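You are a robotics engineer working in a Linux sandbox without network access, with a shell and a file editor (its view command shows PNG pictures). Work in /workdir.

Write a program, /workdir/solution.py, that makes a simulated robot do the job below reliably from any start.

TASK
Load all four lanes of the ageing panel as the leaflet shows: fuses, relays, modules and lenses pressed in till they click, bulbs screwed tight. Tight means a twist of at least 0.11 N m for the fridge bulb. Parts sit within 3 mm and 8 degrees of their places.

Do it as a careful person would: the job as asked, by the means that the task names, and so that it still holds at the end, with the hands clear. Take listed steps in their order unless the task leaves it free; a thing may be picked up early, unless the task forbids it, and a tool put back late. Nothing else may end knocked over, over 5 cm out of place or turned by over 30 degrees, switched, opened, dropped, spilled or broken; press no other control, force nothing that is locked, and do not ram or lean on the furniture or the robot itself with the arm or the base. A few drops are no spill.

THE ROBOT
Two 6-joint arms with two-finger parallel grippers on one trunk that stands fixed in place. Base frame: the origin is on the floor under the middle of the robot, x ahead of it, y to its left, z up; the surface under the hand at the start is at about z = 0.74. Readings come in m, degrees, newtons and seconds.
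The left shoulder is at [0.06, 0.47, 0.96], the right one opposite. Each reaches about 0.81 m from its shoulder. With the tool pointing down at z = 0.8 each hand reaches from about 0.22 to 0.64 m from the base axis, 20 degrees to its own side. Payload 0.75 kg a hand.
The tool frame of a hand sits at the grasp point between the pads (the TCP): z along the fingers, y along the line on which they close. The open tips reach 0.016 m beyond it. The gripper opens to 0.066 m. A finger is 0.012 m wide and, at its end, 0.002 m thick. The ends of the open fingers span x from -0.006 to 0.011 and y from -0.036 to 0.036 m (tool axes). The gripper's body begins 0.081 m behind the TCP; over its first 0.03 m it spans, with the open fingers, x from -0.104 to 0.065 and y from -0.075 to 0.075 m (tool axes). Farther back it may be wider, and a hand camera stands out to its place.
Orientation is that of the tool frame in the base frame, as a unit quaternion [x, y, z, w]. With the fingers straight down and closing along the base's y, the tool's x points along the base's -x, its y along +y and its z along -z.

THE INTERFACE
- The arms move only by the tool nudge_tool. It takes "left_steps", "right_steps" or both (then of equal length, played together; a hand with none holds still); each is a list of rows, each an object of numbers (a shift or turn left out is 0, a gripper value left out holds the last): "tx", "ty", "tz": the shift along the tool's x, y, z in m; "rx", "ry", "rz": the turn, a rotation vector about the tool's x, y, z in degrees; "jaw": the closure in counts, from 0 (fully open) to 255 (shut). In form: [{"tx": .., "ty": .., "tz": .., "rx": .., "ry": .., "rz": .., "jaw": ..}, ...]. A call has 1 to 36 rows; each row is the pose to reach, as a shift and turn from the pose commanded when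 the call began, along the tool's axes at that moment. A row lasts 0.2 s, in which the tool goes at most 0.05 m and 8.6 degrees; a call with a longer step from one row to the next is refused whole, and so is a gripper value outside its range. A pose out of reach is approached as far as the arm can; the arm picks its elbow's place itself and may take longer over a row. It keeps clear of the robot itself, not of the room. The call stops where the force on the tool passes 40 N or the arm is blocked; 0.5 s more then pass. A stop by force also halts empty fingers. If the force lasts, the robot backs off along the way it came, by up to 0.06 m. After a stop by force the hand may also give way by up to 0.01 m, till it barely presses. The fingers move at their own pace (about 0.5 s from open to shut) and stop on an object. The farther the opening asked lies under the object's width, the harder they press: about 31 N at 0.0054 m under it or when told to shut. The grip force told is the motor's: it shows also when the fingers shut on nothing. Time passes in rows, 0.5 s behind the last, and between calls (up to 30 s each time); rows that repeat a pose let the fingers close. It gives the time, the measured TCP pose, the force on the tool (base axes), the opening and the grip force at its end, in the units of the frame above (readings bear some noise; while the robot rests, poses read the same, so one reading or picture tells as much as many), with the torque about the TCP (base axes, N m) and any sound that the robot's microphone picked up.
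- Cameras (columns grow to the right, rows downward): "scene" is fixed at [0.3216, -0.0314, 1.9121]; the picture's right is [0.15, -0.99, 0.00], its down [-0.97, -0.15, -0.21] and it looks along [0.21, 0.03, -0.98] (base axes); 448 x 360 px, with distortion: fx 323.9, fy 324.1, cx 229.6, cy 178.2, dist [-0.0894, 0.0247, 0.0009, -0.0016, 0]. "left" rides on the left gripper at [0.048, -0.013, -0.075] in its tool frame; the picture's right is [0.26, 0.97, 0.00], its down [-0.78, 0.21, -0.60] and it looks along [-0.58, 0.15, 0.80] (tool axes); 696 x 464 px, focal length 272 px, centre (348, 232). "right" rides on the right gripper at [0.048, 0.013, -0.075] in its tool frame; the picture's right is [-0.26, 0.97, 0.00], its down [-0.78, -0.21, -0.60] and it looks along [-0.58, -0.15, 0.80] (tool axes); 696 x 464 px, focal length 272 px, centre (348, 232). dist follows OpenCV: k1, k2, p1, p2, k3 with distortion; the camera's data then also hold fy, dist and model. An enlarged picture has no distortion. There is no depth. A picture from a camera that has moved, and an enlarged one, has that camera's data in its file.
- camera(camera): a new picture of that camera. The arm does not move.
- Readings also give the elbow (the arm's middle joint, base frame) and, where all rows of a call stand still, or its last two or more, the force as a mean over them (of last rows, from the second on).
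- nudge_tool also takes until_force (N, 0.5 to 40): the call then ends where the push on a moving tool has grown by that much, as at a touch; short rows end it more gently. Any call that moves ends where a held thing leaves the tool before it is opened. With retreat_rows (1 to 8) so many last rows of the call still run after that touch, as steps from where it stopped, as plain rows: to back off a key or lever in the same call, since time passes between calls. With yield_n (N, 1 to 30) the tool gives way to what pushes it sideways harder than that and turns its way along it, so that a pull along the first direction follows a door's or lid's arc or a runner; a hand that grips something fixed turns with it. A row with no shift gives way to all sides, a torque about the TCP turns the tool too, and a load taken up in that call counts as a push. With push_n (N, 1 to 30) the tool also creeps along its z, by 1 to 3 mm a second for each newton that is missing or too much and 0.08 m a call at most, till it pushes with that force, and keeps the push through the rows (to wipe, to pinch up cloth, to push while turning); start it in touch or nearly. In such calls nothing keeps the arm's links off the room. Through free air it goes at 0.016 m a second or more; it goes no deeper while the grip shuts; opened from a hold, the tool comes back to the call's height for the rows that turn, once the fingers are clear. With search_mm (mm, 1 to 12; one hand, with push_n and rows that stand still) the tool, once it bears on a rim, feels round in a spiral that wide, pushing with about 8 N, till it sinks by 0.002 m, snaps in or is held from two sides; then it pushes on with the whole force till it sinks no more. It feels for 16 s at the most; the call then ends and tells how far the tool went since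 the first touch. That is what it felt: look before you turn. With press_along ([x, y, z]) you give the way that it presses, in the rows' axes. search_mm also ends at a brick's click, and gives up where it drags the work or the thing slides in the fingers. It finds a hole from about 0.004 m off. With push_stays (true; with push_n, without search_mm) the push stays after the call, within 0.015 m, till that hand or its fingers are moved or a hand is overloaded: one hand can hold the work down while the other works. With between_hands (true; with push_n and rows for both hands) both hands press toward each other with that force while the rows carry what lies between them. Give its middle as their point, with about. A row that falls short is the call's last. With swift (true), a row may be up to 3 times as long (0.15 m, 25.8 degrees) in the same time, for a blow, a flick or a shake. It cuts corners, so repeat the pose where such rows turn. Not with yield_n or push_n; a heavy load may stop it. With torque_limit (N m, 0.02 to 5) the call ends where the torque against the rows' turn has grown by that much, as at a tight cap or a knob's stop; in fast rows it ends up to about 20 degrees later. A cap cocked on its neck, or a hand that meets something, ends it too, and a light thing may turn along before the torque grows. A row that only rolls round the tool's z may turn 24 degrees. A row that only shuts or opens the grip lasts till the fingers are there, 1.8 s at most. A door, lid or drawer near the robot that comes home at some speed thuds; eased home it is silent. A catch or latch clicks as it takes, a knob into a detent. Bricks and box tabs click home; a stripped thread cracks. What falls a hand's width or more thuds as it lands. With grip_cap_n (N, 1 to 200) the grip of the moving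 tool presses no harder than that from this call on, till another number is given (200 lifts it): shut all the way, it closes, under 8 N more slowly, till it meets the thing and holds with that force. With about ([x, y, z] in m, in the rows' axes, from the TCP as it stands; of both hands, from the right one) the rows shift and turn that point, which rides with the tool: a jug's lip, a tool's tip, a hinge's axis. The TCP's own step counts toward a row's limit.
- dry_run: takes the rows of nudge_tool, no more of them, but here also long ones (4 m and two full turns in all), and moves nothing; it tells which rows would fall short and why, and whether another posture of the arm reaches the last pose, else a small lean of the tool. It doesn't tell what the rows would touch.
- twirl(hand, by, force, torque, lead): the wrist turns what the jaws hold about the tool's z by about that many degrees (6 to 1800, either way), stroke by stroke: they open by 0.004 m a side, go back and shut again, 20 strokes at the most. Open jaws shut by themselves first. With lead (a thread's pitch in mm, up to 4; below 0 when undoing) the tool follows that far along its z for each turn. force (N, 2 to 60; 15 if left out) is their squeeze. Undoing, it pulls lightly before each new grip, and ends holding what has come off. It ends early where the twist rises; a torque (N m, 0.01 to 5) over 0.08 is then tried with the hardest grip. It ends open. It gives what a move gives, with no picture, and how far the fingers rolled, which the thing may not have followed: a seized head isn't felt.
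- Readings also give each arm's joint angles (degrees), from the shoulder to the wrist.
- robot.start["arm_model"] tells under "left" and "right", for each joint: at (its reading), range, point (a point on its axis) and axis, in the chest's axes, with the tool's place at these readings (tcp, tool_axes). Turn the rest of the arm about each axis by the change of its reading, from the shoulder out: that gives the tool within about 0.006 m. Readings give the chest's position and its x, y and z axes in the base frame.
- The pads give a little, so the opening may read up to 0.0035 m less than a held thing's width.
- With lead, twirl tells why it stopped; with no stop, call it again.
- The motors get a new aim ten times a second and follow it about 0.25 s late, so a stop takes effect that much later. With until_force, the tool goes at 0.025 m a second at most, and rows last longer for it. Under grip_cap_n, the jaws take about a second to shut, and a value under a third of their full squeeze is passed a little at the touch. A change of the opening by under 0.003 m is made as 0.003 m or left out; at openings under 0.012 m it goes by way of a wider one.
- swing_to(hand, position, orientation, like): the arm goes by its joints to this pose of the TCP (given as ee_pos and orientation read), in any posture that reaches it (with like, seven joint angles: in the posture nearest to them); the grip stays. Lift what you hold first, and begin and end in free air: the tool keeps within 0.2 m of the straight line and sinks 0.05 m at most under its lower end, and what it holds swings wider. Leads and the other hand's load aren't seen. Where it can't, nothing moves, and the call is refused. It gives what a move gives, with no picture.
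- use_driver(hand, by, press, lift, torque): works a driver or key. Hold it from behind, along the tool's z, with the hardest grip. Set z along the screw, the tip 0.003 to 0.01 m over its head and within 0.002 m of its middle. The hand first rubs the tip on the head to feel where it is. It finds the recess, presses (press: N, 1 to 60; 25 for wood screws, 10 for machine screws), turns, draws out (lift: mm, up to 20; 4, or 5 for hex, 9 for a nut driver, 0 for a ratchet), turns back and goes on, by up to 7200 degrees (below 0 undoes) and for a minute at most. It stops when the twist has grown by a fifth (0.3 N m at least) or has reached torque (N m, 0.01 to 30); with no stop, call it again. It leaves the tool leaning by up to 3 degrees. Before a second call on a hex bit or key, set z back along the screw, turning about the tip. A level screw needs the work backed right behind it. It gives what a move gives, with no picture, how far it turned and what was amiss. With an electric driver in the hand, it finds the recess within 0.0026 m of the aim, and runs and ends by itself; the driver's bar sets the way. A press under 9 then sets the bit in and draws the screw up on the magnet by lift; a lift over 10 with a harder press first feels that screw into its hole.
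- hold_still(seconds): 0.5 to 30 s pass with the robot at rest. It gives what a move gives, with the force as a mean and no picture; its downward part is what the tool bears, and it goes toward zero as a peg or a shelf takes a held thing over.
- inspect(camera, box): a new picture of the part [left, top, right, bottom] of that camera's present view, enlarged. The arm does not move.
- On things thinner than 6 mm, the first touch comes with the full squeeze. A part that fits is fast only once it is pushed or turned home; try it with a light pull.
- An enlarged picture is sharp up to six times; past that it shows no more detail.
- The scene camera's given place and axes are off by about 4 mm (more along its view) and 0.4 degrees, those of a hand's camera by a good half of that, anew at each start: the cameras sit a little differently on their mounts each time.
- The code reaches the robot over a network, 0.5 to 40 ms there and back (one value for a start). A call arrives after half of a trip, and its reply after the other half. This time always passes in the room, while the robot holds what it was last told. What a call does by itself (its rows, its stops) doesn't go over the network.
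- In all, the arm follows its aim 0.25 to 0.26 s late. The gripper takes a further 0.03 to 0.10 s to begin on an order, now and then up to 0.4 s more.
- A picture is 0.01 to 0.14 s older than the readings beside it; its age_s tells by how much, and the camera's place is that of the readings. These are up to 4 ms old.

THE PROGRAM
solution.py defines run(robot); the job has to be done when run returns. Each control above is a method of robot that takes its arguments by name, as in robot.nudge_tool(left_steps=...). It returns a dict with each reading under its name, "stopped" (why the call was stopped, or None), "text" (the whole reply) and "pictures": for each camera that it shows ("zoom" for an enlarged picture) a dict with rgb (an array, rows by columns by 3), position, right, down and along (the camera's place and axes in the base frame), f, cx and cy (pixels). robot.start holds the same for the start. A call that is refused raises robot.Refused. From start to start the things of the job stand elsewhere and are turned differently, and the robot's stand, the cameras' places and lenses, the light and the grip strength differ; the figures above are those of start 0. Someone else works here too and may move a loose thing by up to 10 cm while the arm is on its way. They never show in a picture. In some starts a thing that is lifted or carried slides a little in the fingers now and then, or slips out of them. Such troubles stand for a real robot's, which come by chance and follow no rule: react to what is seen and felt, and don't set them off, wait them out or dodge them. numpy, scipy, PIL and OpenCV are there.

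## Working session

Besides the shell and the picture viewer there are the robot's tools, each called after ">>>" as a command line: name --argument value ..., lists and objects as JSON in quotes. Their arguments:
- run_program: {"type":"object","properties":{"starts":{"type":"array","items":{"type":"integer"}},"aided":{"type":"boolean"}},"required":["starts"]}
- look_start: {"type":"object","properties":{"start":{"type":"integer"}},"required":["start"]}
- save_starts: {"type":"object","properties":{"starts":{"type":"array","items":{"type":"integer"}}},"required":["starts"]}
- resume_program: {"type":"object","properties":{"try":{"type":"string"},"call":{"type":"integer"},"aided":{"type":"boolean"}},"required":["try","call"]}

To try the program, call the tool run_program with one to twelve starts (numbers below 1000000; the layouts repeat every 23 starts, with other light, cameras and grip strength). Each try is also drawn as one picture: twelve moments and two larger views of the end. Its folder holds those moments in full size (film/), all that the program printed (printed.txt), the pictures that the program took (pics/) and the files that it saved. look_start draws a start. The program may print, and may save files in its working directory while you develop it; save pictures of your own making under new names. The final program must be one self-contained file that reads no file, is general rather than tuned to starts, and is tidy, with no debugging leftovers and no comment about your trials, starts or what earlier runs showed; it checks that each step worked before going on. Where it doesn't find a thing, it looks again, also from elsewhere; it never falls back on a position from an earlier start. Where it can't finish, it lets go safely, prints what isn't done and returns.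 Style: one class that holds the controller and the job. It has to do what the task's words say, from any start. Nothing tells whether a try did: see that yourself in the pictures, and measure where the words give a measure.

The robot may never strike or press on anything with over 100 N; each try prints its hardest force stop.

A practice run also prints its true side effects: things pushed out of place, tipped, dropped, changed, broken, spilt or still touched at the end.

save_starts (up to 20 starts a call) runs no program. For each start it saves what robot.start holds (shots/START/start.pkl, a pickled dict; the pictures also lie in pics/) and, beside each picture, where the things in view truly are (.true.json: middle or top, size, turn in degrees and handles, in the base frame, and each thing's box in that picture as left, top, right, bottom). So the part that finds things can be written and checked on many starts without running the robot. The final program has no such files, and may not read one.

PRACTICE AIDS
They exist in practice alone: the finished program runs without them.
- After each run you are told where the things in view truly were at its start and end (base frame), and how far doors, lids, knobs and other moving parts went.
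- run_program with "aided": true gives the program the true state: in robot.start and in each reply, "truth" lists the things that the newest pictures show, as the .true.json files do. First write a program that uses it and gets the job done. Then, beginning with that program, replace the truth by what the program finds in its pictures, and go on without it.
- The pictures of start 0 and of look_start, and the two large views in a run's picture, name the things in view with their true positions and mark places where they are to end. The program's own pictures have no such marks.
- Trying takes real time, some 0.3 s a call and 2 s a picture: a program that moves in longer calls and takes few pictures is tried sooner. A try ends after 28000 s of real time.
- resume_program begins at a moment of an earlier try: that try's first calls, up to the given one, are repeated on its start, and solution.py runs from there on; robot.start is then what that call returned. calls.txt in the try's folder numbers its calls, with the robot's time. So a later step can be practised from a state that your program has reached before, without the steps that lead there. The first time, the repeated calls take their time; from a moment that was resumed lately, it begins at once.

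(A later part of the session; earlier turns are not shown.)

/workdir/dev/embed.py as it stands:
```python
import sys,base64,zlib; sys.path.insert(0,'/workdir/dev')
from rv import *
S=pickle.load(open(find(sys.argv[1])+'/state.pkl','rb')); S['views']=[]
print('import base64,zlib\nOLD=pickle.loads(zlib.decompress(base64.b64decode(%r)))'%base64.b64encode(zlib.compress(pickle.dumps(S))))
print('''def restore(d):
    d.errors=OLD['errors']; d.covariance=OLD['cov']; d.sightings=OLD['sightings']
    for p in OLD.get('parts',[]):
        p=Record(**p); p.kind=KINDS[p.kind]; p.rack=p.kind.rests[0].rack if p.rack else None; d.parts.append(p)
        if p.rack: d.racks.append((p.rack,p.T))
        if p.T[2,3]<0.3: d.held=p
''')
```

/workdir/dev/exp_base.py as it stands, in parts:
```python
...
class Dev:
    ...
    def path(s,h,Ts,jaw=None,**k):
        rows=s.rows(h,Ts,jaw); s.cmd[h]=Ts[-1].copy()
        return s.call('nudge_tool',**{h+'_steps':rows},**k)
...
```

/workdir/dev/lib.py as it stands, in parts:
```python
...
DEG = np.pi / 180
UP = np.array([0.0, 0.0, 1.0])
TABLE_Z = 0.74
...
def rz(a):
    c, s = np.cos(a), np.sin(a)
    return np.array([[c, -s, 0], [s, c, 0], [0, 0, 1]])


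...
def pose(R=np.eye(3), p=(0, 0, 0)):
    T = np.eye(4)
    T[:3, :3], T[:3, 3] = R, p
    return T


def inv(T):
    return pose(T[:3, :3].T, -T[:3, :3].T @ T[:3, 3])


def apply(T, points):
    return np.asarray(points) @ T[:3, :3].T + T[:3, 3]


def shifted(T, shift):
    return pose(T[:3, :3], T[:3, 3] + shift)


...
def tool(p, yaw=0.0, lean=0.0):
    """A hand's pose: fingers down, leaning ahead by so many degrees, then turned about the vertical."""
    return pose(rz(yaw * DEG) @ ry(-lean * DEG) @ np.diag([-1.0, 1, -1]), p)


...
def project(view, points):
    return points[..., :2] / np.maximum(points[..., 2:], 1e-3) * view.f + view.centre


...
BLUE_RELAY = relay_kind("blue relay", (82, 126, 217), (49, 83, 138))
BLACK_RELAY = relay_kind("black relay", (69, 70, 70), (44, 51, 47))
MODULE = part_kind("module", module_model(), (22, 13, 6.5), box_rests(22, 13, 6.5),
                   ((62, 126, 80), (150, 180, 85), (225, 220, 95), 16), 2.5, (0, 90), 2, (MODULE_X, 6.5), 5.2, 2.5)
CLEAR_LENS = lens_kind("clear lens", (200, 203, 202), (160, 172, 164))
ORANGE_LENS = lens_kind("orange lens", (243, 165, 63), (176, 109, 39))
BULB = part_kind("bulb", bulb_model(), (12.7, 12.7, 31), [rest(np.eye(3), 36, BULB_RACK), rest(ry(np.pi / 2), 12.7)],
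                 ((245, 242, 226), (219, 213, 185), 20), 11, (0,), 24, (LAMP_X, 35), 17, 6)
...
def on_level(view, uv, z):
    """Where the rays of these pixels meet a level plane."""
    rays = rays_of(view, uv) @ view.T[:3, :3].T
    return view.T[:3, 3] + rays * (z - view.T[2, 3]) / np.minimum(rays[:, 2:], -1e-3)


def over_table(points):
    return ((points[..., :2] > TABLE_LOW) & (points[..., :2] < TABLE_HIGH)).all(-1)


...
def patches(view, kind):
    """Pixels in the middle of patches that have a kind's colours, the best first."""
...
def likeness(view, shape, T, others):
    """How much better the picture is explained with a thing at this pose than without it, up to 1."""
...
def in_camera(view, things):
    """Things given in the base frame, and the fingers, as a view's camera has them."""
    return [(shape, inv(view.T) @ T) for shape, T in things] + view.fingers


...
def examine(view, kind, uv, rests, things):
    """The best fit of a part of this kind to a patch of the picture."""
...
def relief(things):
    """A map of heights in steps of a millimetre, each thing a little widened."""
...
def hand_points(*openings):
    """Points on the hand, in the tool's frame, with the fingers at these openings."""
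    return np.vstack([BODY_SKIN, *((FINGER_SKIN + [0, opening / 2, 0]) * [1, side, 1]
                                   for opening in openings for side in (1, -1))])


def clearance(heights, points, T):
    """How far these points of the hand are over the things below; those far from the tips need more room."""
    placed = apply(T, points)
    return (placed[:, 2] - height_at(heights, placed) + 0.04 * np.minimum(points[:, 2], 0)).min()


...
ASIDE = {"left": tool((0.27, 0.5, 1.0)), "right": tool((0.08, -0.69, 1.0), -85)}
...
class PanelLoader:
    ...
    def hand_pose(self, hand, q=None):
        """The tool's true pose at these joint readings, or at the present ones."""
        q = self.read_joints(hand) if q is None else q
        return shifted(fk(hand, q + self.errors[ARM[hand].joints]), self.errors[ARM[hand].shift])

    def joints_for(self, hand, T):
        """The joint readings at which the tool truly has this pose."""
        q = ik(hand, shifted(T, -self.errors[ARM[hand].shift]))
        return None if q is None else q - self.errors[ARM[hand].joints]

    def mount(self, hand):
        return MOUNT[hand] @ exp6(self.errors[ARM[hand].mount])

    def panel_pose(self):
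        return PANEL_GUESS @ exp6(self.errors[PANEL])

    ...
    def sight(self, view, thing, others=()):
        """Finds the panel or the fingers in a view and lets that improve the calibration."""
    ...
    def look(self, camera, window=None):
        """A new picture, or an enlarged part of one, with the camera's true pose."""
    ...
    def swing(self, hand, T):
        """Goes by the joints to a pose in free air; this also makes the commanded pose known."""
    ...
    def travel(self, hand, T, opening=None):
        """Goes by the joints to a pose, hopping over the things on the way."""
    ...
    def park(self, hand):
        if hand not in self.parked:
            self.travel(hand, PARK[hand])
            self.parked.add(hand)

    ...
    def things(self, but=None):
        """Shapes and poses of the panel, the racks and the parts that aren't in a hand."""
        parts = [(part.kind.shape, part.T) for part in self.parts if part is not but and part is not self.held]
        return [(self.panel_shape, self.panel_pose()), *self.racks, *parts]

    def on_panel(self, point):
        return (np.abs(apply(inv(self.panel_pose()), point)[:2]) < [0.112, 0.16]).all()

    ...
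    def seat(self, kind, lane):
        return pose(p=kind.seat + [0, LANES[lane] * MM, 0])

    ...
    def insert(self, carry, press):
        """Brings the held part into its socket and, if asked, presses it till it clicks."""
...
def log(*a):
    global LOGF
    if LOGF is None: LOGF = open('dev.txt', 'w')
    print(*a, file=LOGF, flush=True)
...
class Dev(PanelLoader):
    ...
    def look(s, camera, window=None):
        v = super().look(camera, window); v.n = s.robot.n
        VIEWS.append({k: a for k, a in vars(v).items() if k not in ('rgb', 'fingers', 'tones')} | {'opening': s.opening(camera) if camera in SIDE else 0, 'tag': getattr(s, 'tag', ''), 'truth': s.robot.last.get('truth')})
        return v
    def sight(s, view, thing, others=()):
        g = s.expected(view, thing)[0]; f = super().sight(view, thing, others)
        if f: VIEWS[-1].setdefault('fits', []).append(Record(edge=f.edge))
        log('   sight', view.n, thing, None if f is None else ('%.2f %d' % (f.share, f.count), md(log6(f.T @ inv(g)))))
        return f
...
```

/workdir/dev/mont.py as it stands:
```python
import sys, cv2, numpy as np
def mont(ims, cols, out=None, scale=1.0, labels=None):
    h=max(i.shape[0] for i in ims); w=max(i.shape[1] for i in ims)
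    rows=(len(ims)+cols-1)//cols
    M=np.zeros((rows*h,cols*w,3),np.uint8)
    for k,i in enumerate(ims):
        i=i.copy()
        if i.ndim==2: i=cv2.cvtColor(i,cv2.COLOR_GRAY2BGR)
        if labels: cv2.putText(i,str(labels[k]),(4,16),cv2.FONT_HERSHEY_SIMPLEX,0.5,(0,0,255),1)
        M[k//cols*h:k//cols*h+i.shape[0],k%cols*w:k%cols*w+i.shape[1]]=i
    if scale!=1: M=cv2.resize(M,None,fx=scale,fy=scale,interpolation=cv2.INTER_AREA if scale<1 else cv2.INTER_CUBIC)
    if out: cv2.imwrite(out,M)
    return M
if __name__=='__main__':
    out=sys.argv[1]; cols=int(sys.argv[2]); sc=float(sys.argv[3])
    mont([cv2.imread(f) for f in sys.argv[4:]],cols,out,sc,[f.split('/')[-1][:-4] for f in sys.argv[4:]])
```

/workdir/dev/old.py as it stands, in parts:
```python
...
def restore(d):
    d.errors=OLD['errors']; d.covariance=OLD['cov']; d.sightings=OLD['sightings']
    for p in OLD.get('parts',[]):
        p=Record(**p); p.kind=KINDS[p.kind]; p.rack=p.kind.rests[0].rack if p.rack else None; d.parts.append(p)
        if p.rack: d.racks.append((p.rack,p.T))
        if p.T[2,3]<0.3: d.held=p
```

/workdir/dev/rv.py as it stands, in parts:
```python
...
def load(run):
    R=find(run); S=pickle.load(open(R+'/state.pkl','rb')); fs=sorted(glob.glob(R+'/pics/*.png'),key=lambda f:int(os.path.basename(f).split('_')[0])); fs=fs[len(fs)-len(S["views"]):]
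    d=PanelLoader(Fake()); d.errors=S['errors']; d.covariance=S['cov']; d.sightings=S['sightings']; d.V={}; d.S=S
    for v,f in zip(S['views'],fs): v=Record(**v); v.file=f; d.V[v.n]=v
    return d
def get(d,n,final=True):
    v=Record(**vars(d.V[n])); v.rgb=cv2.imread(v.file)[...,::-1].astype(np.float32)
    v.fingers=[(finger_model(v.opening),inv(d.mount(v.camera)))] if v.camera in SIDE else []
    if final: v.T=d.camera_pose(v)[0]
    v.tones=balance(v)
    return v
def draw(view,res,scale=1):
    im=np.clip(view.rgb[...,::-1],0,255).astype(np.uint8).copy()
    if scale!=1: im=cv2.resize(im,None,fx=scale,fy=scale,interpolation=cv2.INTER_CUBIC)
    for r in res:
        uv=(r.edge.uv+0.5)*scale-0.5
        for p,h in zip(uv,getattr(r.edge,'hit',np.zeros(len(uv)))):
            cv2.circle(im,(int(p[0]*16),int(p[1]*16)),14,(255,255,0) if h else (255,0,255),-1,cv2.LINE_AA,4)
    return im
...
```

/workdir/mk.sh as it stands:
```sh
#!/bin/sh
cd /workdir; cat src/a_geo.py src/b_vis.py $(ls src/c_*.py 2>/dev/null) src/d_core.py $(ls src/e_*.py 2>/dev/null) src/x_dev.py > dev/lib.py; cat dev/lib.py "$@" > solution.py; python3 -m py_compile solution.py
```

View /workdir/v/a.png

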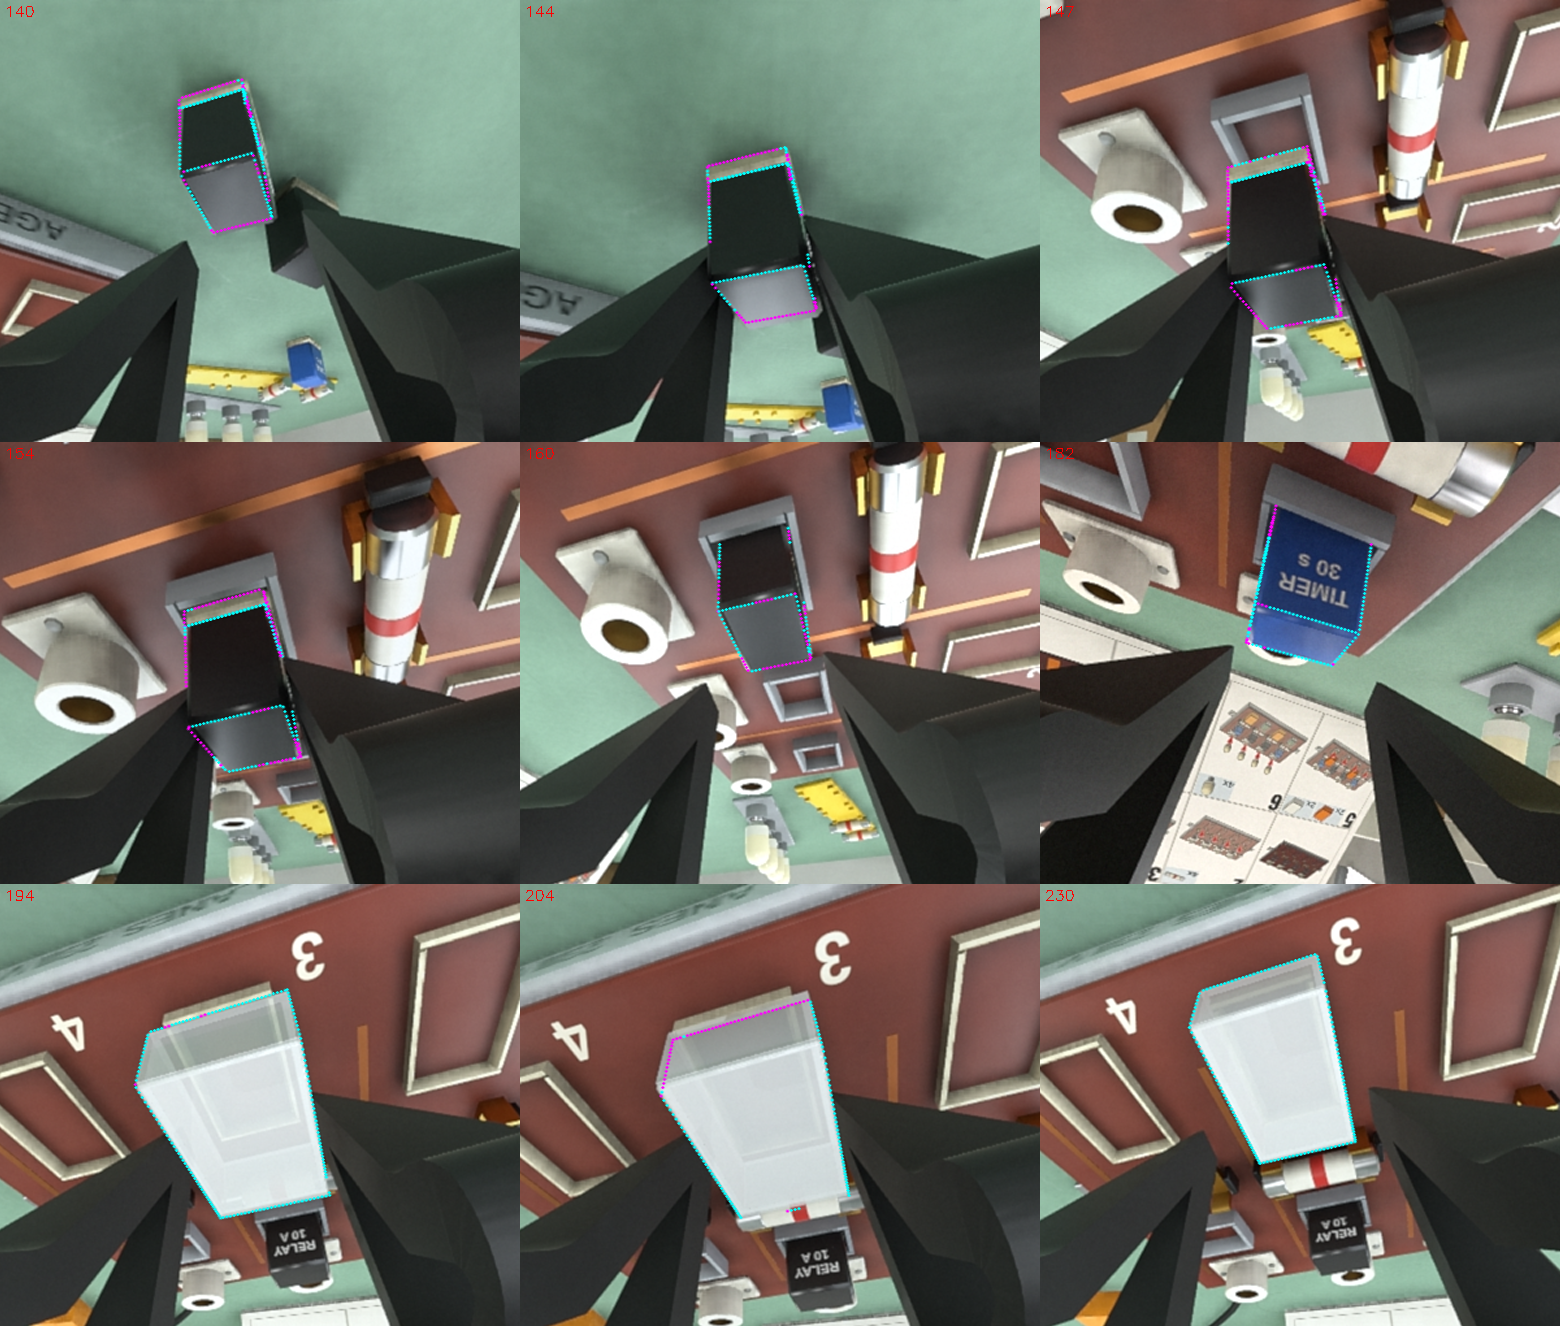

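```bash
cd /workdir; python3 dev/embed.py 29 > dev/old.py; cat > dev/e18.py <<'E'
def zoom(d,h,P,half):
    v=d.look(h); d.sight(v,'panel',in_camera(v,d.things()[1:]))
    p=apply(inv(v.T),P); uv=project(v,p); r=half/p[2]*v.f
    b=np.r_[uv-[1.5*r,r],uv+[1.5*r,r]]; b=np.clip(b,0,[696,464,696,464])
    d.look(h,[int(x) for x in b])
def go(d):
    restore(d); P=d.panel_pose()
    def stand(h,p,yaw,pitch,dist):
        T=tool((0,0,0),yaw,pitch); C=T@d.mount(h); T=shifted(T,p-C[:3,3]-dist*C[:3,2]+0.25*dist*C[:3,1])
        if d.joints_for(h,T) is None: return log('no')
        c=clearance(relief(d.things()),hand_points(0.066),T); log('clear',c)
        if c<0.006: T=shifted(T,(0.008-c)*UP)
        d.travel(h,T,0.066); zoom(d,h,p,0.04)
    d.swing('right',shifted(d.hand_pose('right'),0.03*UP))
    for kind,lane in ((BLACK_RELAY,2),(CLEAR_LENS,2)):
        p=apply(P,d.seat(kind,lane)[:3,3])
        for yaw,lean in ((0,30),(50,10),(95,30),(40,45)):
            d.tag=kind.name; stand('right',p,yaw,lean,0.125)
    for kind in (MODULE,ORANGE_LENS):
        part=min([p for p in d.parts if p.kind is kind],key=lambda p:np.linalg.norm(p.T[:2,3]-[0.45,-0.3]))
        for yaw,lean in ((-30,25),(15,5),(70,30)):
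            d.tag=kind.name; stand('right',part.T[:3,3],yaw,lean,0.115)
    d.park('right'); d.swing('left',ASIDE['left'])
    p=apply(P,d.seat(BLUE_RELAY,0)[:3,3])
    for yaw,lean in ((-10,45),(-50,30),(-95,40)):
        d.tag='blue'; stand('left',p,yaw,lean,0.125)
    part=min([p for p in d.parts if p.kind is BULB],key=lambda p:p.T[1,3])
    for yaw,lean in ((-10,45),(-50,40),(-25,30)):
        d.tag='bulb'; stand('left',part.T[:3,3],yaw,lean,0.14)
E
./mk.sh dev/old.py dev/e18.py
```

```text
(no output)
```

>>> resume_program --try "029_start0" --call 291 --aided true

```text
start 0: the program crashed; ended at 462 s after 25 calls; force stops 0; side effects: none; picture: runs/030_start0/film.png
truly, at the start (base frame, m): banded fuse middle [0.544, 0.303, 0.753], turned 12.0 degrees; banded fuse middle [0.556, 0.247, 0.753], turned 12.0 degrees; banded fuse middle [0.567, 0.192, 0.753], turned 12.0 degrees; banded fuse middle [0.579, 0.133, 0.753], turned 12.0 degrees; blue relay middle [0.349, 0.263, 0.758], turned -117.0 degrees; black relay middle [0.361, 0.069, 0.758], turned -86.0 degrees; black relay middle [0.352, 0.02, 0.758], turned -123.0 degrees; blue relay middle [0.471, 0.199, 0.758], turned -109.0 degrees; chip module middle [0.446, -0.334, 0.746], turned -121.0 degrees; chip module middle [0.511, -0.371, 0.746], turned -100.0 degrees; chip module middle [0.393, -0.405, 0.746], turned -88.0 degrees; chip module middle [0.421, -0.515, 0.746], turned -80.0 degrees; clear lens middle [0.584, -0.338, 0.751], turned -86.0 degrees; orange lens middle [0.683, -0.37, 0.751], turned -106.0 degrees; clear lens middle [0.587, -0.444, 0.751], turned -91.0 degrees; orange lens middle [0.662, -0.528, 0.751], turned -76.0 degrees
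truly, at the end (base frame, m): banded fuse middle [0.544, 0.304, 0.753], turned 12.0 degrees; banded fuse middle [0.556, 0.247, 0.753], turned 12.0 degrees; banded fuse middle [0.521, 0.005, 0.775], turned -90.0 degrees; banded fuse middle [0.521, -0.135, 0.775], turned -90.0 degrees; blue relay middle [0.349, 0.263, 0.758], turned -117.0 degrees; black relay middle [0.361, 0.069, 0.758], turned -86.0 degrees; black relay middle [0.562, -0.135, 0.782], turned -91.0 degrees; blue relay middle [0.562, 0.006, 0.783], turned -89.0 degrees; chip module middle [0.446, -0.334, 0.746], turned -121.0 degrees; chip module middle [0.511, -0.371, 0.746], turned -100.0 degrees; chip module middle [0.393, -0.405, 0.746], turned -88.0 degrees; chip module middle [0.421, -0.515, 0.746], turned -80.0 degrees; clear lens middle [0.469, -0.135, 0.776], turned -90.0 degrees; orange lens middle [0.683, -0.37, 0.751], turned -106.0 degrees; clear lens middle [0.469, 0.005, 0.776], turned -90.0 degrees; orange lens middle [0.662, -0.528, 0.751], turned -76.0 degrees
Traceback (most recent call last):
  File "solution.py", line 1332, in run
    try: go(d)
         ~~^^^
  File "solution.py", line 1362, in go
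    part=min([p for p in d.parts if p.kind is kind],key=lambda p:np.linalg.norm(p.T[:2,3]-[0.45,-0.3]))
ValueError: min() iterable argument is empty
```

```bash
cd /workdir; R=$(ls -d runs/* | tail -1); grep -c . $R/dev.txt; grep -E "^no|sight" $R/dev.txt | cut -c1-100; python3 - <<'E'
import sys; sys.path.insert(0,'dev')
from rv import *
d=load('last'); z=[v for v in d.V.values() if 'zoom' in v.file]
print([(v.n,v.tag,tuple(v.size),round(v.f)) for v in z])
mont([cv2.resize(cv2.imread(v.file),(696,464)) for v in z[:8]],3,'v/a.png',0.75,[v.n for v in z[:8]])
mont([cv2.resize(cv2.imread(v.file),(696,464)) for v in z[8:]],3,'v/b.png',0.75,[v.n for v in z[8:]])
E
```

```text
25
   sight 3 panel ('0.87 784', array([ 0.1 , -0.1 ,  0.13,  0.17, -0.05, -0.  ]))
   sight 6 panel ('0.89 797', array([-0.21,  0.17, -0.1 ,  0.12,  0.07, -0.08]))
   sight 9 panel ('0.77 691', array([-0.3 , -0.47, -0.1 , -0.01,  0.03, -0.06]))
   sight 12 panel ('0.73 658', array([ 0.54, -0.29,  0.19,  0.01,  0.18,  0.2 ]))
   sight 15 panel ('0.84 755', array([-0.05, -0.07, -0.19, -0.03,  0.12,  0.04]))
   sight 18 panel ('0.78 702', array([-0.11,  0.09, -0.23,  0.07,  0.06, -0.02]))
   sight 21 panel ('0.75 676', array([-0.25, -0.38, -0.21, -0.  ,  0.07, -0.06]))
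   sight 24 panel ('0.72 647', array([ 0.28, -0.11,  0.75, -0.2 ,  0.13,  0.1 ]))
[(4, 'black relay', (np.int64(696), np.int64(464)), 726), (7, 'black relay', (np.int64(696), np.int64(464)), 729), (10, 'black relay', (np.int64(696), np.int64(464)), 732), (13, 'black relay', (np.int64(696), np.int64(464)), 735), (16, 'clear lens', (np.int64(696), np.int64(464)), 721), (19, 'clear lens', (np.int64(696), np.int64(464)), 723), (22, 'clear lens', (np.int64(696), np.int64(464)), 726), (25, 'clear lens', (np.int64(696), np.int64(464)), 732)]Traceback (most recent call last):
  File "<stdin>", line 6, in <module>
  File "/workdir/dev/mont.py", line 3, in mont
    h=max(i.shape[0] for i in ims); w=max(i.shape[1] for i in ims)
ValueError: max() iterable argument is empty
```

View /workdir/v/a.png

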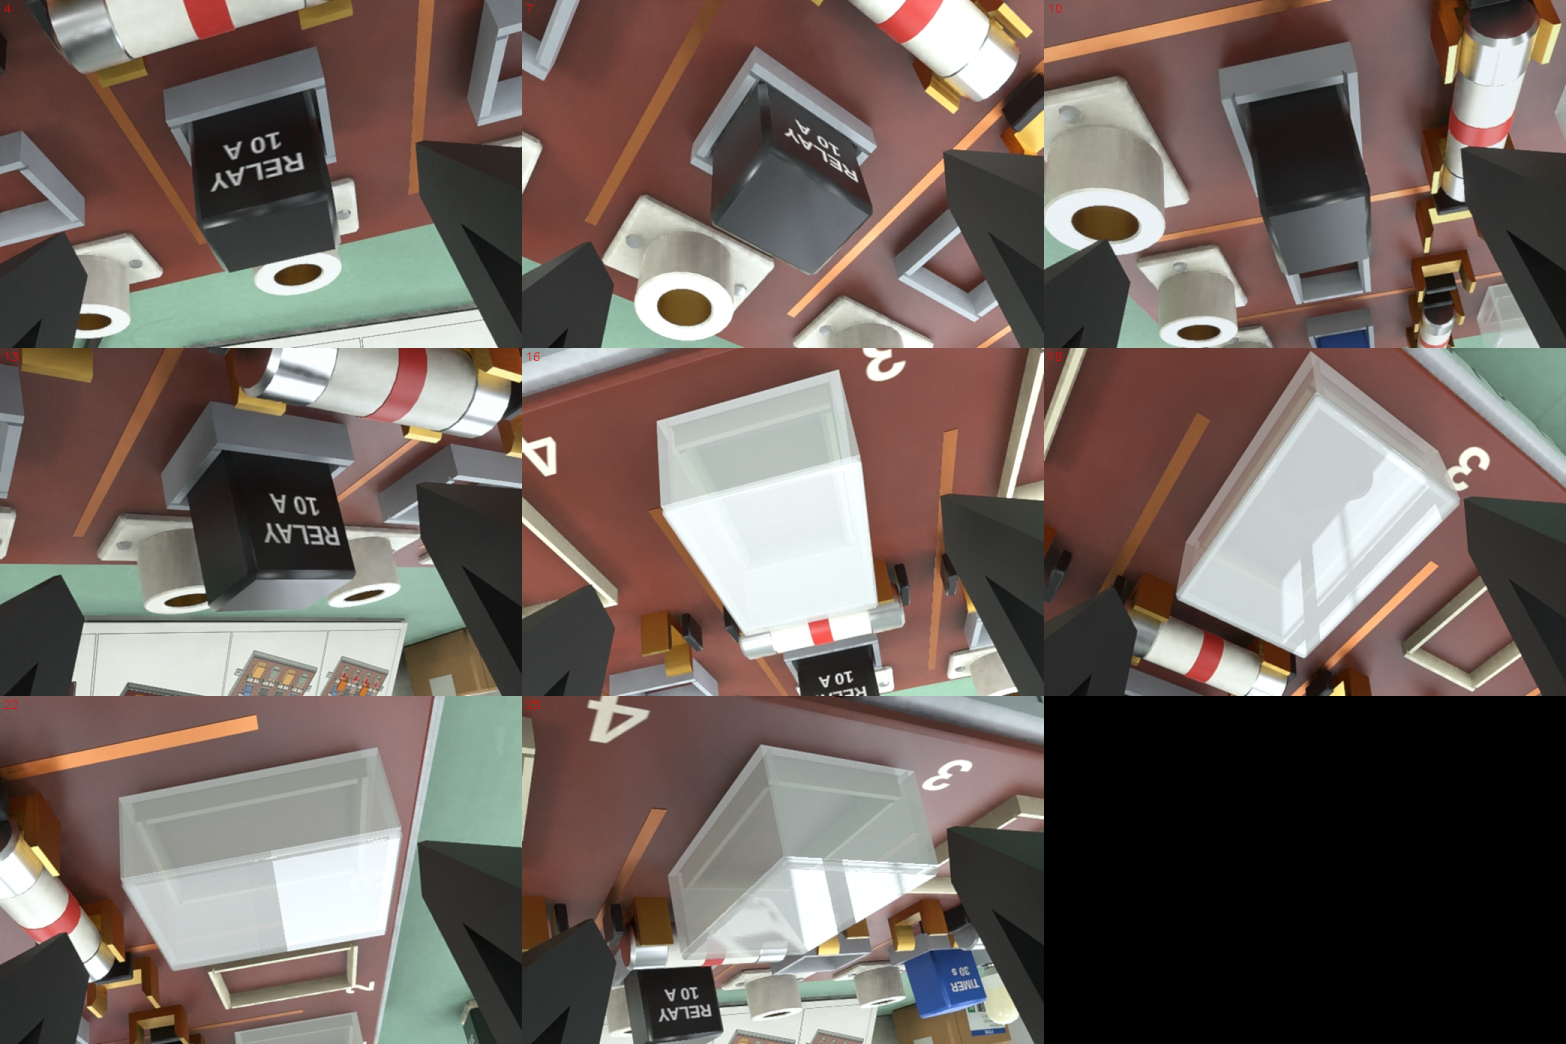

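View /workdir/v/b.png

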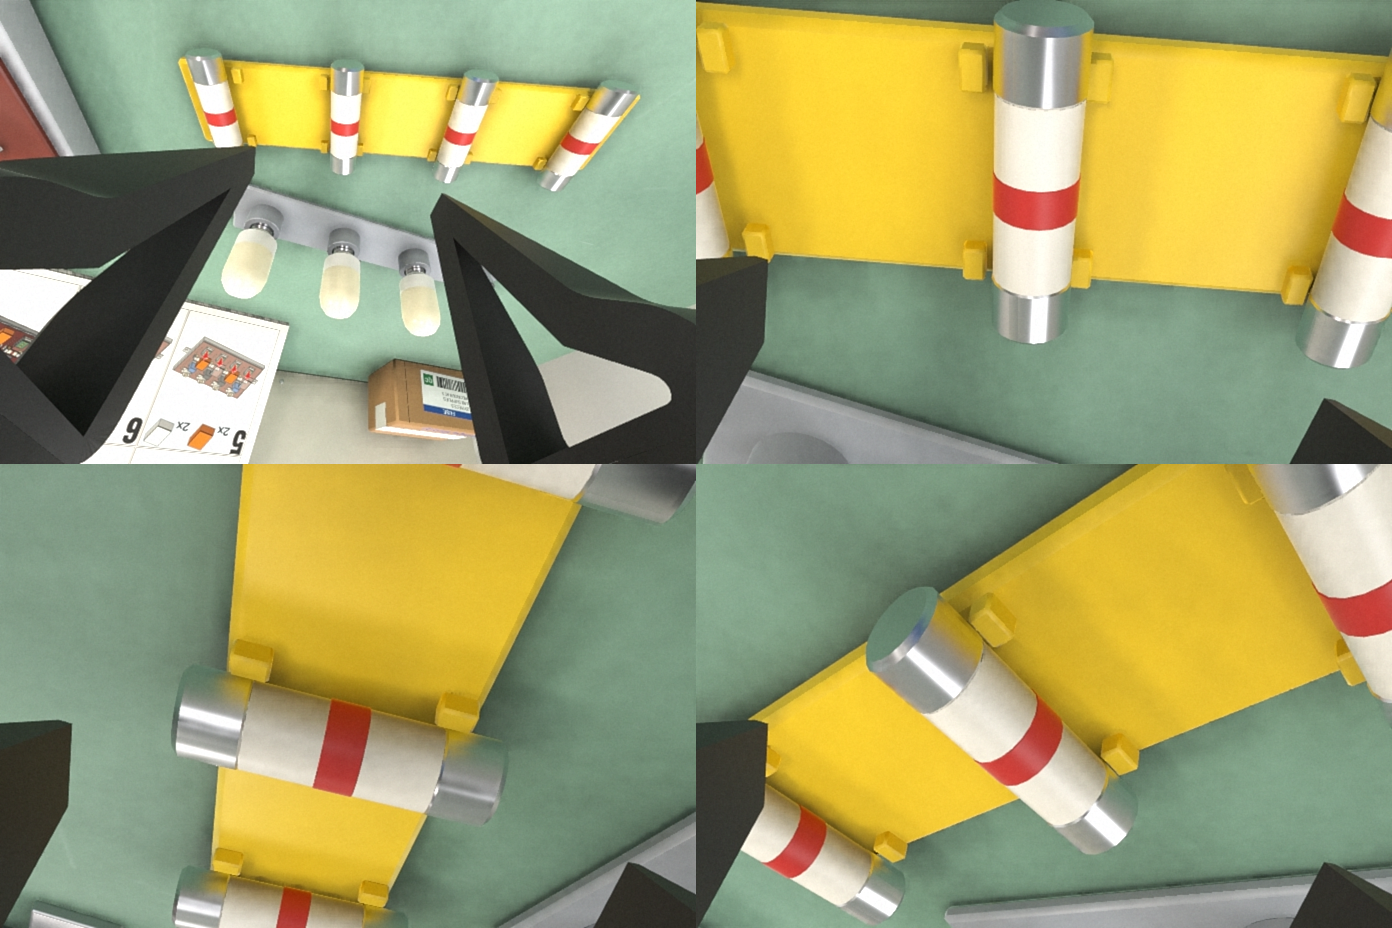

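```bash
cd /workdir; grep -m1 "^\[(" runs/029_start0/dev.txt; grep -m1 "^\[(" runs/025_start0/dev.txt; cat dev/parts2.py | head -60
```

```text
[('bulb', [0.661, 0.269]), ('bulb', [0.666, 0.327]), ('bulb', [0.651, 0.152]), ('bulb', [0.656, 0.211]), ('clear lens', [0.582, -0.447]), ('orange lens', [0.676, -0.373]), ('clear lens', [0.578, -0.34]), ('orange lens', [0.656, -0.531]), ('black relay', [0.349, 0.019]), ('black relay', [0.359, 0.07]), ('fuse', [0.553, 0.245]), ('blue relay', [0.469, 0.198]), ('fuse', [0.564, 0.19]), ('fuse', [0.578, 0.129]), ('fuse', [0.541, 0.301]), ('blue relay', [0.345, 0.262])]
[('bulb', [0.661, 0.269]), ('bulb', [0.666, 0.327]), ('bulb', [0.65, 0.153]), ('clear lens', [0.582, -0.446]), ('bulb', [0.657, 0.212]), ('clear lens', [0.578, -0.34]), ('orange lens', [0.656, -0.529]), ('orange lens', [0.676, -0.372]), ('black relay', [0.349, 0.019]), ('black relay', [0.359, 0.07]), ('module', [0.443, -0.337]), ('fuse', [0.553, 0.245]), ('blue relay', [0.469, 0.198]), ('fuse', [0.564, 0.19]), ('fuse', [0.576, 0.131]), ('fuse', [0.541, 0.302]), ('blue relay', [0.345, 0.263])]
from parts1 import *
d=load(20); ims=[]
def O(ns,p,yaw,sp=((2,2,0.3),(0,0,2)),others=()): return [Record(v=get(d,n),T=pose(rz(yaw*DEG),p),sp=sp,others=others) for n in ns]
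def rep(obs,half=70):
    for x in obs: print('   ',x.v.n,md(log6(inv(x.T)@x.fit)) if hasattr(x,'fit') else None)
    ims.extend(crop(x,half=half) for x in obs[:3])
obs=O((89,91),(0.657,-0.533,0.74),14); p=dict(x=26.5,y=17.8,h=22.6); refine(lens_pts,p,list(p),obs,4); rep(obs,90)
T=pose(rz(12*DEG),(0.5666,0.1892,0.753)); rack=[(model([solid(box(19,100,(-13,-7)),(250,212,50),(200,165,30))]),T)]
obs=O((49,52,55,50,53,56),T[:3,3],12,((1,1,0.5),(0,0,1)),rack); p=dict(r=6.8,rc=7,c0=15.3,L=25.5,b=1,w=3.15)
for w in (2,1.5): refine(fuse_pts,p,['r','c0','w','rc'],obs,3,w)
rep(obs[3:],200)
d=load(17); h='left'
for n,fn,p,G,sp in ((60,relay_pts,dict(x=10.6,y=13.7,b=0.05,h=35.4,fx=10.9,fy=13.9,fh=5),grasp([0,0,26*MM],0,45),((2,0.3,2),(0.5,3,0.5))),):
    obs=[]
    for n in (60,62,66):
        v=get(d,n); obs.append(Record(v=v,T=d.hand_pose(h,v.q)@inv(G),sp=sp,others=[(d.panel_shape,d.panel_pose())]))
    for w in (2,1.5): refine(fn,p,['x','y','fx','fy','fh'],obs,3,w)
    for x in obs: x.up=0.018
    rep(obs,70)
obs=[]; p=dict(r=6.8,rc=7,c0=15.3,L=25.5,b=1,w=3.15)
for n in (24,26,34):
    v=get(d,n); obs.append(Record(v=v,T=d.hand_pose(h,v.q)@inv(grasp([0,0,-1*MM],0,28)),sp=((2,0.3,2),(0,3,0.5)),others=[(d.panel_shape,d.panel_pose())]))
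refine(fuse_pts,p,['r'],obs,1)
for x in obs: x.up=0
rep(obs,70)
mont(ims,4,'/workdir/v/a.png')
```

```bash
cd /workdir; cat > dev/t11.py <<'E'
import sys; sys.path.insert(0,'/workdir/dev')
from rv import *
d=load(29); fixed=[(d.panel_shape,d.panel_pose())]; ims=[]
for n,v in d.V.items():
    if v.camera!='scene' or n<30 or n>52: continue
    v=get(d,n); 
    for uv in patches(v,MODULE)[:12]:
        p=on_level(v,uv[None],TABLE_Z+1.3*MODULE.rests[0].height)[0]
        if over_table(p) and not d.on_panel(p) and p[1]<-0.3 and p[0]<0.55:
            f=examine(v,MODULE,uv,[w for w in MODULE.rests if w.R[2,2]>0.9],fixed)
            print(n,p.round(3),None if f is None else (round(f.share,2),round(f.like,2),f.T[:3,3].round(3)))
            if f and len(ims)<6: 
                u=uv.astype(int); im=draw(v,[f],3); ims.append(im[max(0,u[1]*3-200):u[1]*3+200,max(0,u[0]*3-200):u[0]*3+200])
mont(ims,3,'/workdir/v/a.png',1,range(len(ims)))
E
python3 dev/t11.py
```

```text
30 [ 0.44  -0.335  0.748] None
30 [ 0.498 -0.376  0.748] (np.float64(1.0), 0.38, array([ 0.497, -0.379,  0.747]))
34 [ 0.413 -0.519  0.748] None
35 [ 0.415 -0.518  0.748] None
35 [ 0.387 -0.408  0.748] None
35 [ 0.44  -0.335  0.748] None
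35 [ 0.511 -0.374  0.748] None
36 [ 0.44  -0.335  0.748] None
36 [ 0.505 -0.373  0.748] None
```

```bash
cd /workdir; cat dev/parts1.py; cat > dev/t11.py <<'E'
import sys; sys.path.insert(0,'/workdir/dev')
from rv import *
d=load(29); v=get(d,35); ims=[]
for uv in patches(v,MODULE)[:4]:
    p=on_level(v,uv[None],TABLE_Z+0.009)[0]; p[2]=TABLE_Z+0.0065
    print(p,[round(likeness(v,MODULE.shape,inv(v.T)@pose(rz(y*DEG),p),[]),2) for y in np.arange(-90,90,22.5)])
    u=uv.astype(int); im=draw(v,[],3); cv2.circle(im,tuple((u*3).tolist()),4,(0,0,255),-1); ims.append(im[max(0,u[1]*3-150):u[1]*3+150,max(0,u[0]*3-150):u[0]*3+150])
mont(ims,4,'/workdir/v/a.png',1,range(len(ims)))
E
python3 dev/t11.py
```

```text
from rv import *
def along_x(c): return c[:,[2,0,1]]
def fuse_pts(p):
    cap=along_x(lathe([(p['rc'],p['c0']),(p['rc'],p['L']-p['b']),(p['rc']-p['b'],p['L'])]))
    return [(along_x(lathe([(p['r'],-p['c0']),(p['r'],p['c0'])])),(248,244,232),(205,198,180)),
            (along_x(lathe([(p['r']+0.06,-p['w']),(p['r']+0.06,p['w'])])),(215,50,50),(175,35,30)),
            (cap,(165,165,168),(120,125,120)),(cap*[-1,1,1],(165,165,168),(120,125,120))]
def relay_pts(p,top=(45,85,205),side=(28,58,150)):
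    x,y,b=p['x'],p['y'],p['b']
    return [(box(p['fx'],p['fy'],(0,p['fh'])),(215,205,185),(175,165,145)),
            (np.vstack([box(x,y-b,(p['fh'],p['h']-b)),box(x-b,y,(p['fh'],p['h']-b)),box(x-b,y-b,p['h'])]),top,side)]
def module_pts(p):
    x,y,b=p['x'],p['y'],p['b']
    return [(np.vstack([box(x,y-b,(b,p['h']-b)),box(x-b,y,(b,p['h']-b)),box(x-b,y-b,(0,p['h']))]),(248,248,246),(195,200,192)),
            (box(p['gx'],p['gy'],(p['h']-1,p['h']+0.15)),(30,115,60),(30,115,60))]+[(box(p['c'],p['c'],(p['h'],p['ch']))+[k*p['s'],0,0],(250,220,65),(230,200,55)) for k in (-1,0,1)]
def lens_pts(p,top=(245,150,40),side=(185,105,20)):
    return [(box(p['x'],p['y'],(0,p['h'])),top,side)]
def bulb_pts(p):
    r=p['r']; R=p['dome']
    dome=[(r*np.cos(a),p['h']-R+R*np.sin(a)) for a in np.radians([0,20,40,60,78])]
    return [(lathe([(r,p['z3'])]+dome),(242,236,208),(205,197,155)),
            (lathe([(p['rn'],p['z1']),(p['rc'],p['z2']),(p['rc'],p['z3'])]),(225,225,218),(200,200,188)),
            (lathe([(4,0),(6.8,4),(6.8,p['z1'])]),(140,140,140),(120,120,122))]
def bulb_rack(p): return bulb_pts(p)+[(lathe([(p['ro'],0),(p['ro'],p['hc'])]),(160,160,168),(118,124,126)),(lathe([(p['ri'],p['hc']-1),(p['ri'],p['hc']+0.05)]),(60,60,60),(60,60,60))]
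def refine(fn,p,free,obs,iters=4,width=1.5):
    """obs: Record(v,T(world),B(world->spread fn),others)"""
    for it in range(iters):
        S=fn(p); sol=[solid(*s) for s in S]; M=model(sol); D=[]
        for k in free:
            q=dict(p); q[k]+=0.01; V2=[np.array(s[0])*MM for s in fn(q)]
            D.append([np.vstack([(v2-s.V)[s.edges[:,e]] for v2,s in zip(V2,sol)])/0.01 for e in (0,1)])
        D=np.array(D); H=np.eye(len(free))*1.0; g=np.zeros(len(free)); sh=[]
        for x in obs:
            v=x.v; G=inv(v.T)@x.T; B=spread_at(G,*x.sp); oth=[(m,inv(v.T)@T) for m,T in x.others]+v.fingers
            r=fit(v,M,G,B,oth,wide=it==0 and not hasattr(x,'r')); x.r=r; sh.append(r.share)
            if r.share<0.25: continue
            x.fit=v.T@r.T; z=np.linalg.lstsq(B,log6(r.T@inv(G)),rcond=None)[0]
            o=outline(v,M,r.T,oth); at,w=edge_marks(v,o,8)
            w=w*np.exp(-0.5*(at/width)**2); w/=w.sum(1,keepdims=True)+0.15; W=w.sum(1); res=(w*at).sum(1)/(W+1e-9); W=W*min(1,60/len(W))/0.13
            P=apply(inv(r.T),o.P); A,Bb=M.ends; e=Bb-A; t=np.clip(((P[:,None]-A)*e).sum(2)/(e*e).sum(1),0,1); k=np.linalg.norm(A+t[...,None]*e-P[:,None],axis=2).argmin(1); t=t[np.arange(len(k)),k]
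            dP=D[:,0][:,k]*(1-t)[:,None]+D[:,1][:,k]*t[:,None]
            J=edge_jacobian(v,o); K=np.einsum('kni,ni->nk',dP,J[:,:3]@r.T[:3,:3]); J=J@B
            Ai=np.linalg.inv(J.T@(J*W[:,None])+np.eye(J.shape[1])); C=K.T@(J*W[:,None])
            H+=K.T@(K*W[:,None])-C@Ai@C.T; g+=K.T@(W*res)-C@Ai@(J.T@(W*res)-z)
        dp=np.linalg.solve(H,g)
        for k,dd in zip(free,dp): p[k]+=dd
    print(np.round(sh,2),np.abs(dp).max().round(2),{k:round(float(v),2) for k,v in p.items()})
def crop(x,s=2,half=110):
    im=draw(x.v,[x.r],s); c=(project(x.v,x.r.T[:3,3]+x.r.T[:3,2]*getattr(x,'up',0.01))*s).astype(int); h=int(half*s); im=cv2.copyMakeBorder(im,h,h,h,h,cv2.BORDER_CONSTANT); c=np.clip(c,0,x.v.size*s)
    return cv2.resize(im[c[1]:c[1]+2*h,c[0]:c[0]+2*h],(380,380),interpolation=cv2.INTER_AREA)
if __name__=='__main__':
    d=load(20); ims=[]
    def O(ns,p,yaw,sp=((2,2,0.3),(0,0,2)),others=()): return [Record(v=get(d,n),T=pose(rz(yaw*DEG),p),sp=sp,others=others) for n in ns]
    def rep(obs,half=70):
        for x in obs: print('   ',x.v.n,md(log6(inv(x.T)@x.fit)) if hasattr(x,'fit') else None)
        ims.extend(crop(x,half=half) for x in obs[:3])
    obs=O((58,60,62),(0.471,0.199,0.74),-19); p=dict(x=10.8,y=13.8,b=0.9,h=36,fx=11,fy=14,fh=3.3)
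    for w in (3,1.5): refine(relay_pts,p,list(p),obs,3,w)
    rep(obs)
    obs=O((64,66,68),(0.361,0.069,0.74),4); refine(lambda p:relay_pts(p,(58,55,60),(25,28,26)),p,list(p),obs,3)
    obs=O((71,73,75),(0.446,-0.334,0.74),-31)+O((77,79,81),(0.511,-0.371,0.74),-10); p=dict(x=22,y=13,b=0.9,h=12,gx=19,gy=9.3,c=3.3,ch=13,s=12.5)
    for w in (3,1.5): refine(module_pts,p,list(p),obs,3,w)
    rep(obs)
    obs=O((89,91),(0.662,-0.528,0.74),14); p=dict(x=27,y=18,h=23)
    for w in (3,1.5): refine(lens_pts,p,list(p),obs,3,w)
    rep(obs,90)
    obs=O((83,85),(0.584,-0.338,0.74),4); refine(lambda p:lens_pts(p,(205,218,218),(165,185,178)),p,list(p),obs,3); rep(obs[:1],90)
    T=pose(rz(12*DEG),(0.567,0.192,0.753)); rack=[(model([solid(box(19,100,(-13,-7)),(250,212,50),(200,165,30))]),T)]
    obs=O((49,52,55,50,53,56),(0.567,0.192,0.753),12,((2,2,1),(0,0,2)),rack); p=dict(r=6.8,rc=7,c0=15,L=25.5,b=1,w=3.3)
    for w in (3,1.5): refine(fuse_pts,p,list(p),obs,3,w)
    rep(obs[2:],200)
    T=pose(p=(0.667,0.33,0.745)); rack=[(model([solid(box(19,(-200,25),(-5,0)),(165,165,175),(120,124,128))]),pose(rz(-5*DEG),T[:3,3]))]
    obs=O((34,35,40,41,46,47),T[:3,3],0,((2,2,0.5),(0.5,0.5,0)),rack); p=dict(r=12.5,rc=12.5,dome=12.5,h=62,z3=33,z2=25,z1=19,rn=7,ro=11.5,ri=8,hc=14)
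    for w in (4,3,1.5): refine(bulb_rack,p,list(p),obs,3,w)
    for x in obs: x.up=0.03
    rep(obs[1::2],180)
    mont(ims,5,'/workdir/v/a.png')
[ 0.415 -0.518  0.746] [-0.65, -0.68, -0.73, -0.69, -0.44, -0.56, -0.69, -0.68]
[ 0.387 -0.408  0.746] [-0.64, -0.67, -0.59, -0.42, -0.42, -0.42, -0.43, -0.65]
[ 0.44  -0.335  0.746] [-0.6, -0.56, -0.33, -0.46, -0.59, -0.64, -0.69, -0.65]
[ 0.511 -0.374  0.746] [-0.7, -0.7, -0.7, -0.64, -0.53, -0.65, -0.69, -0.78]
```

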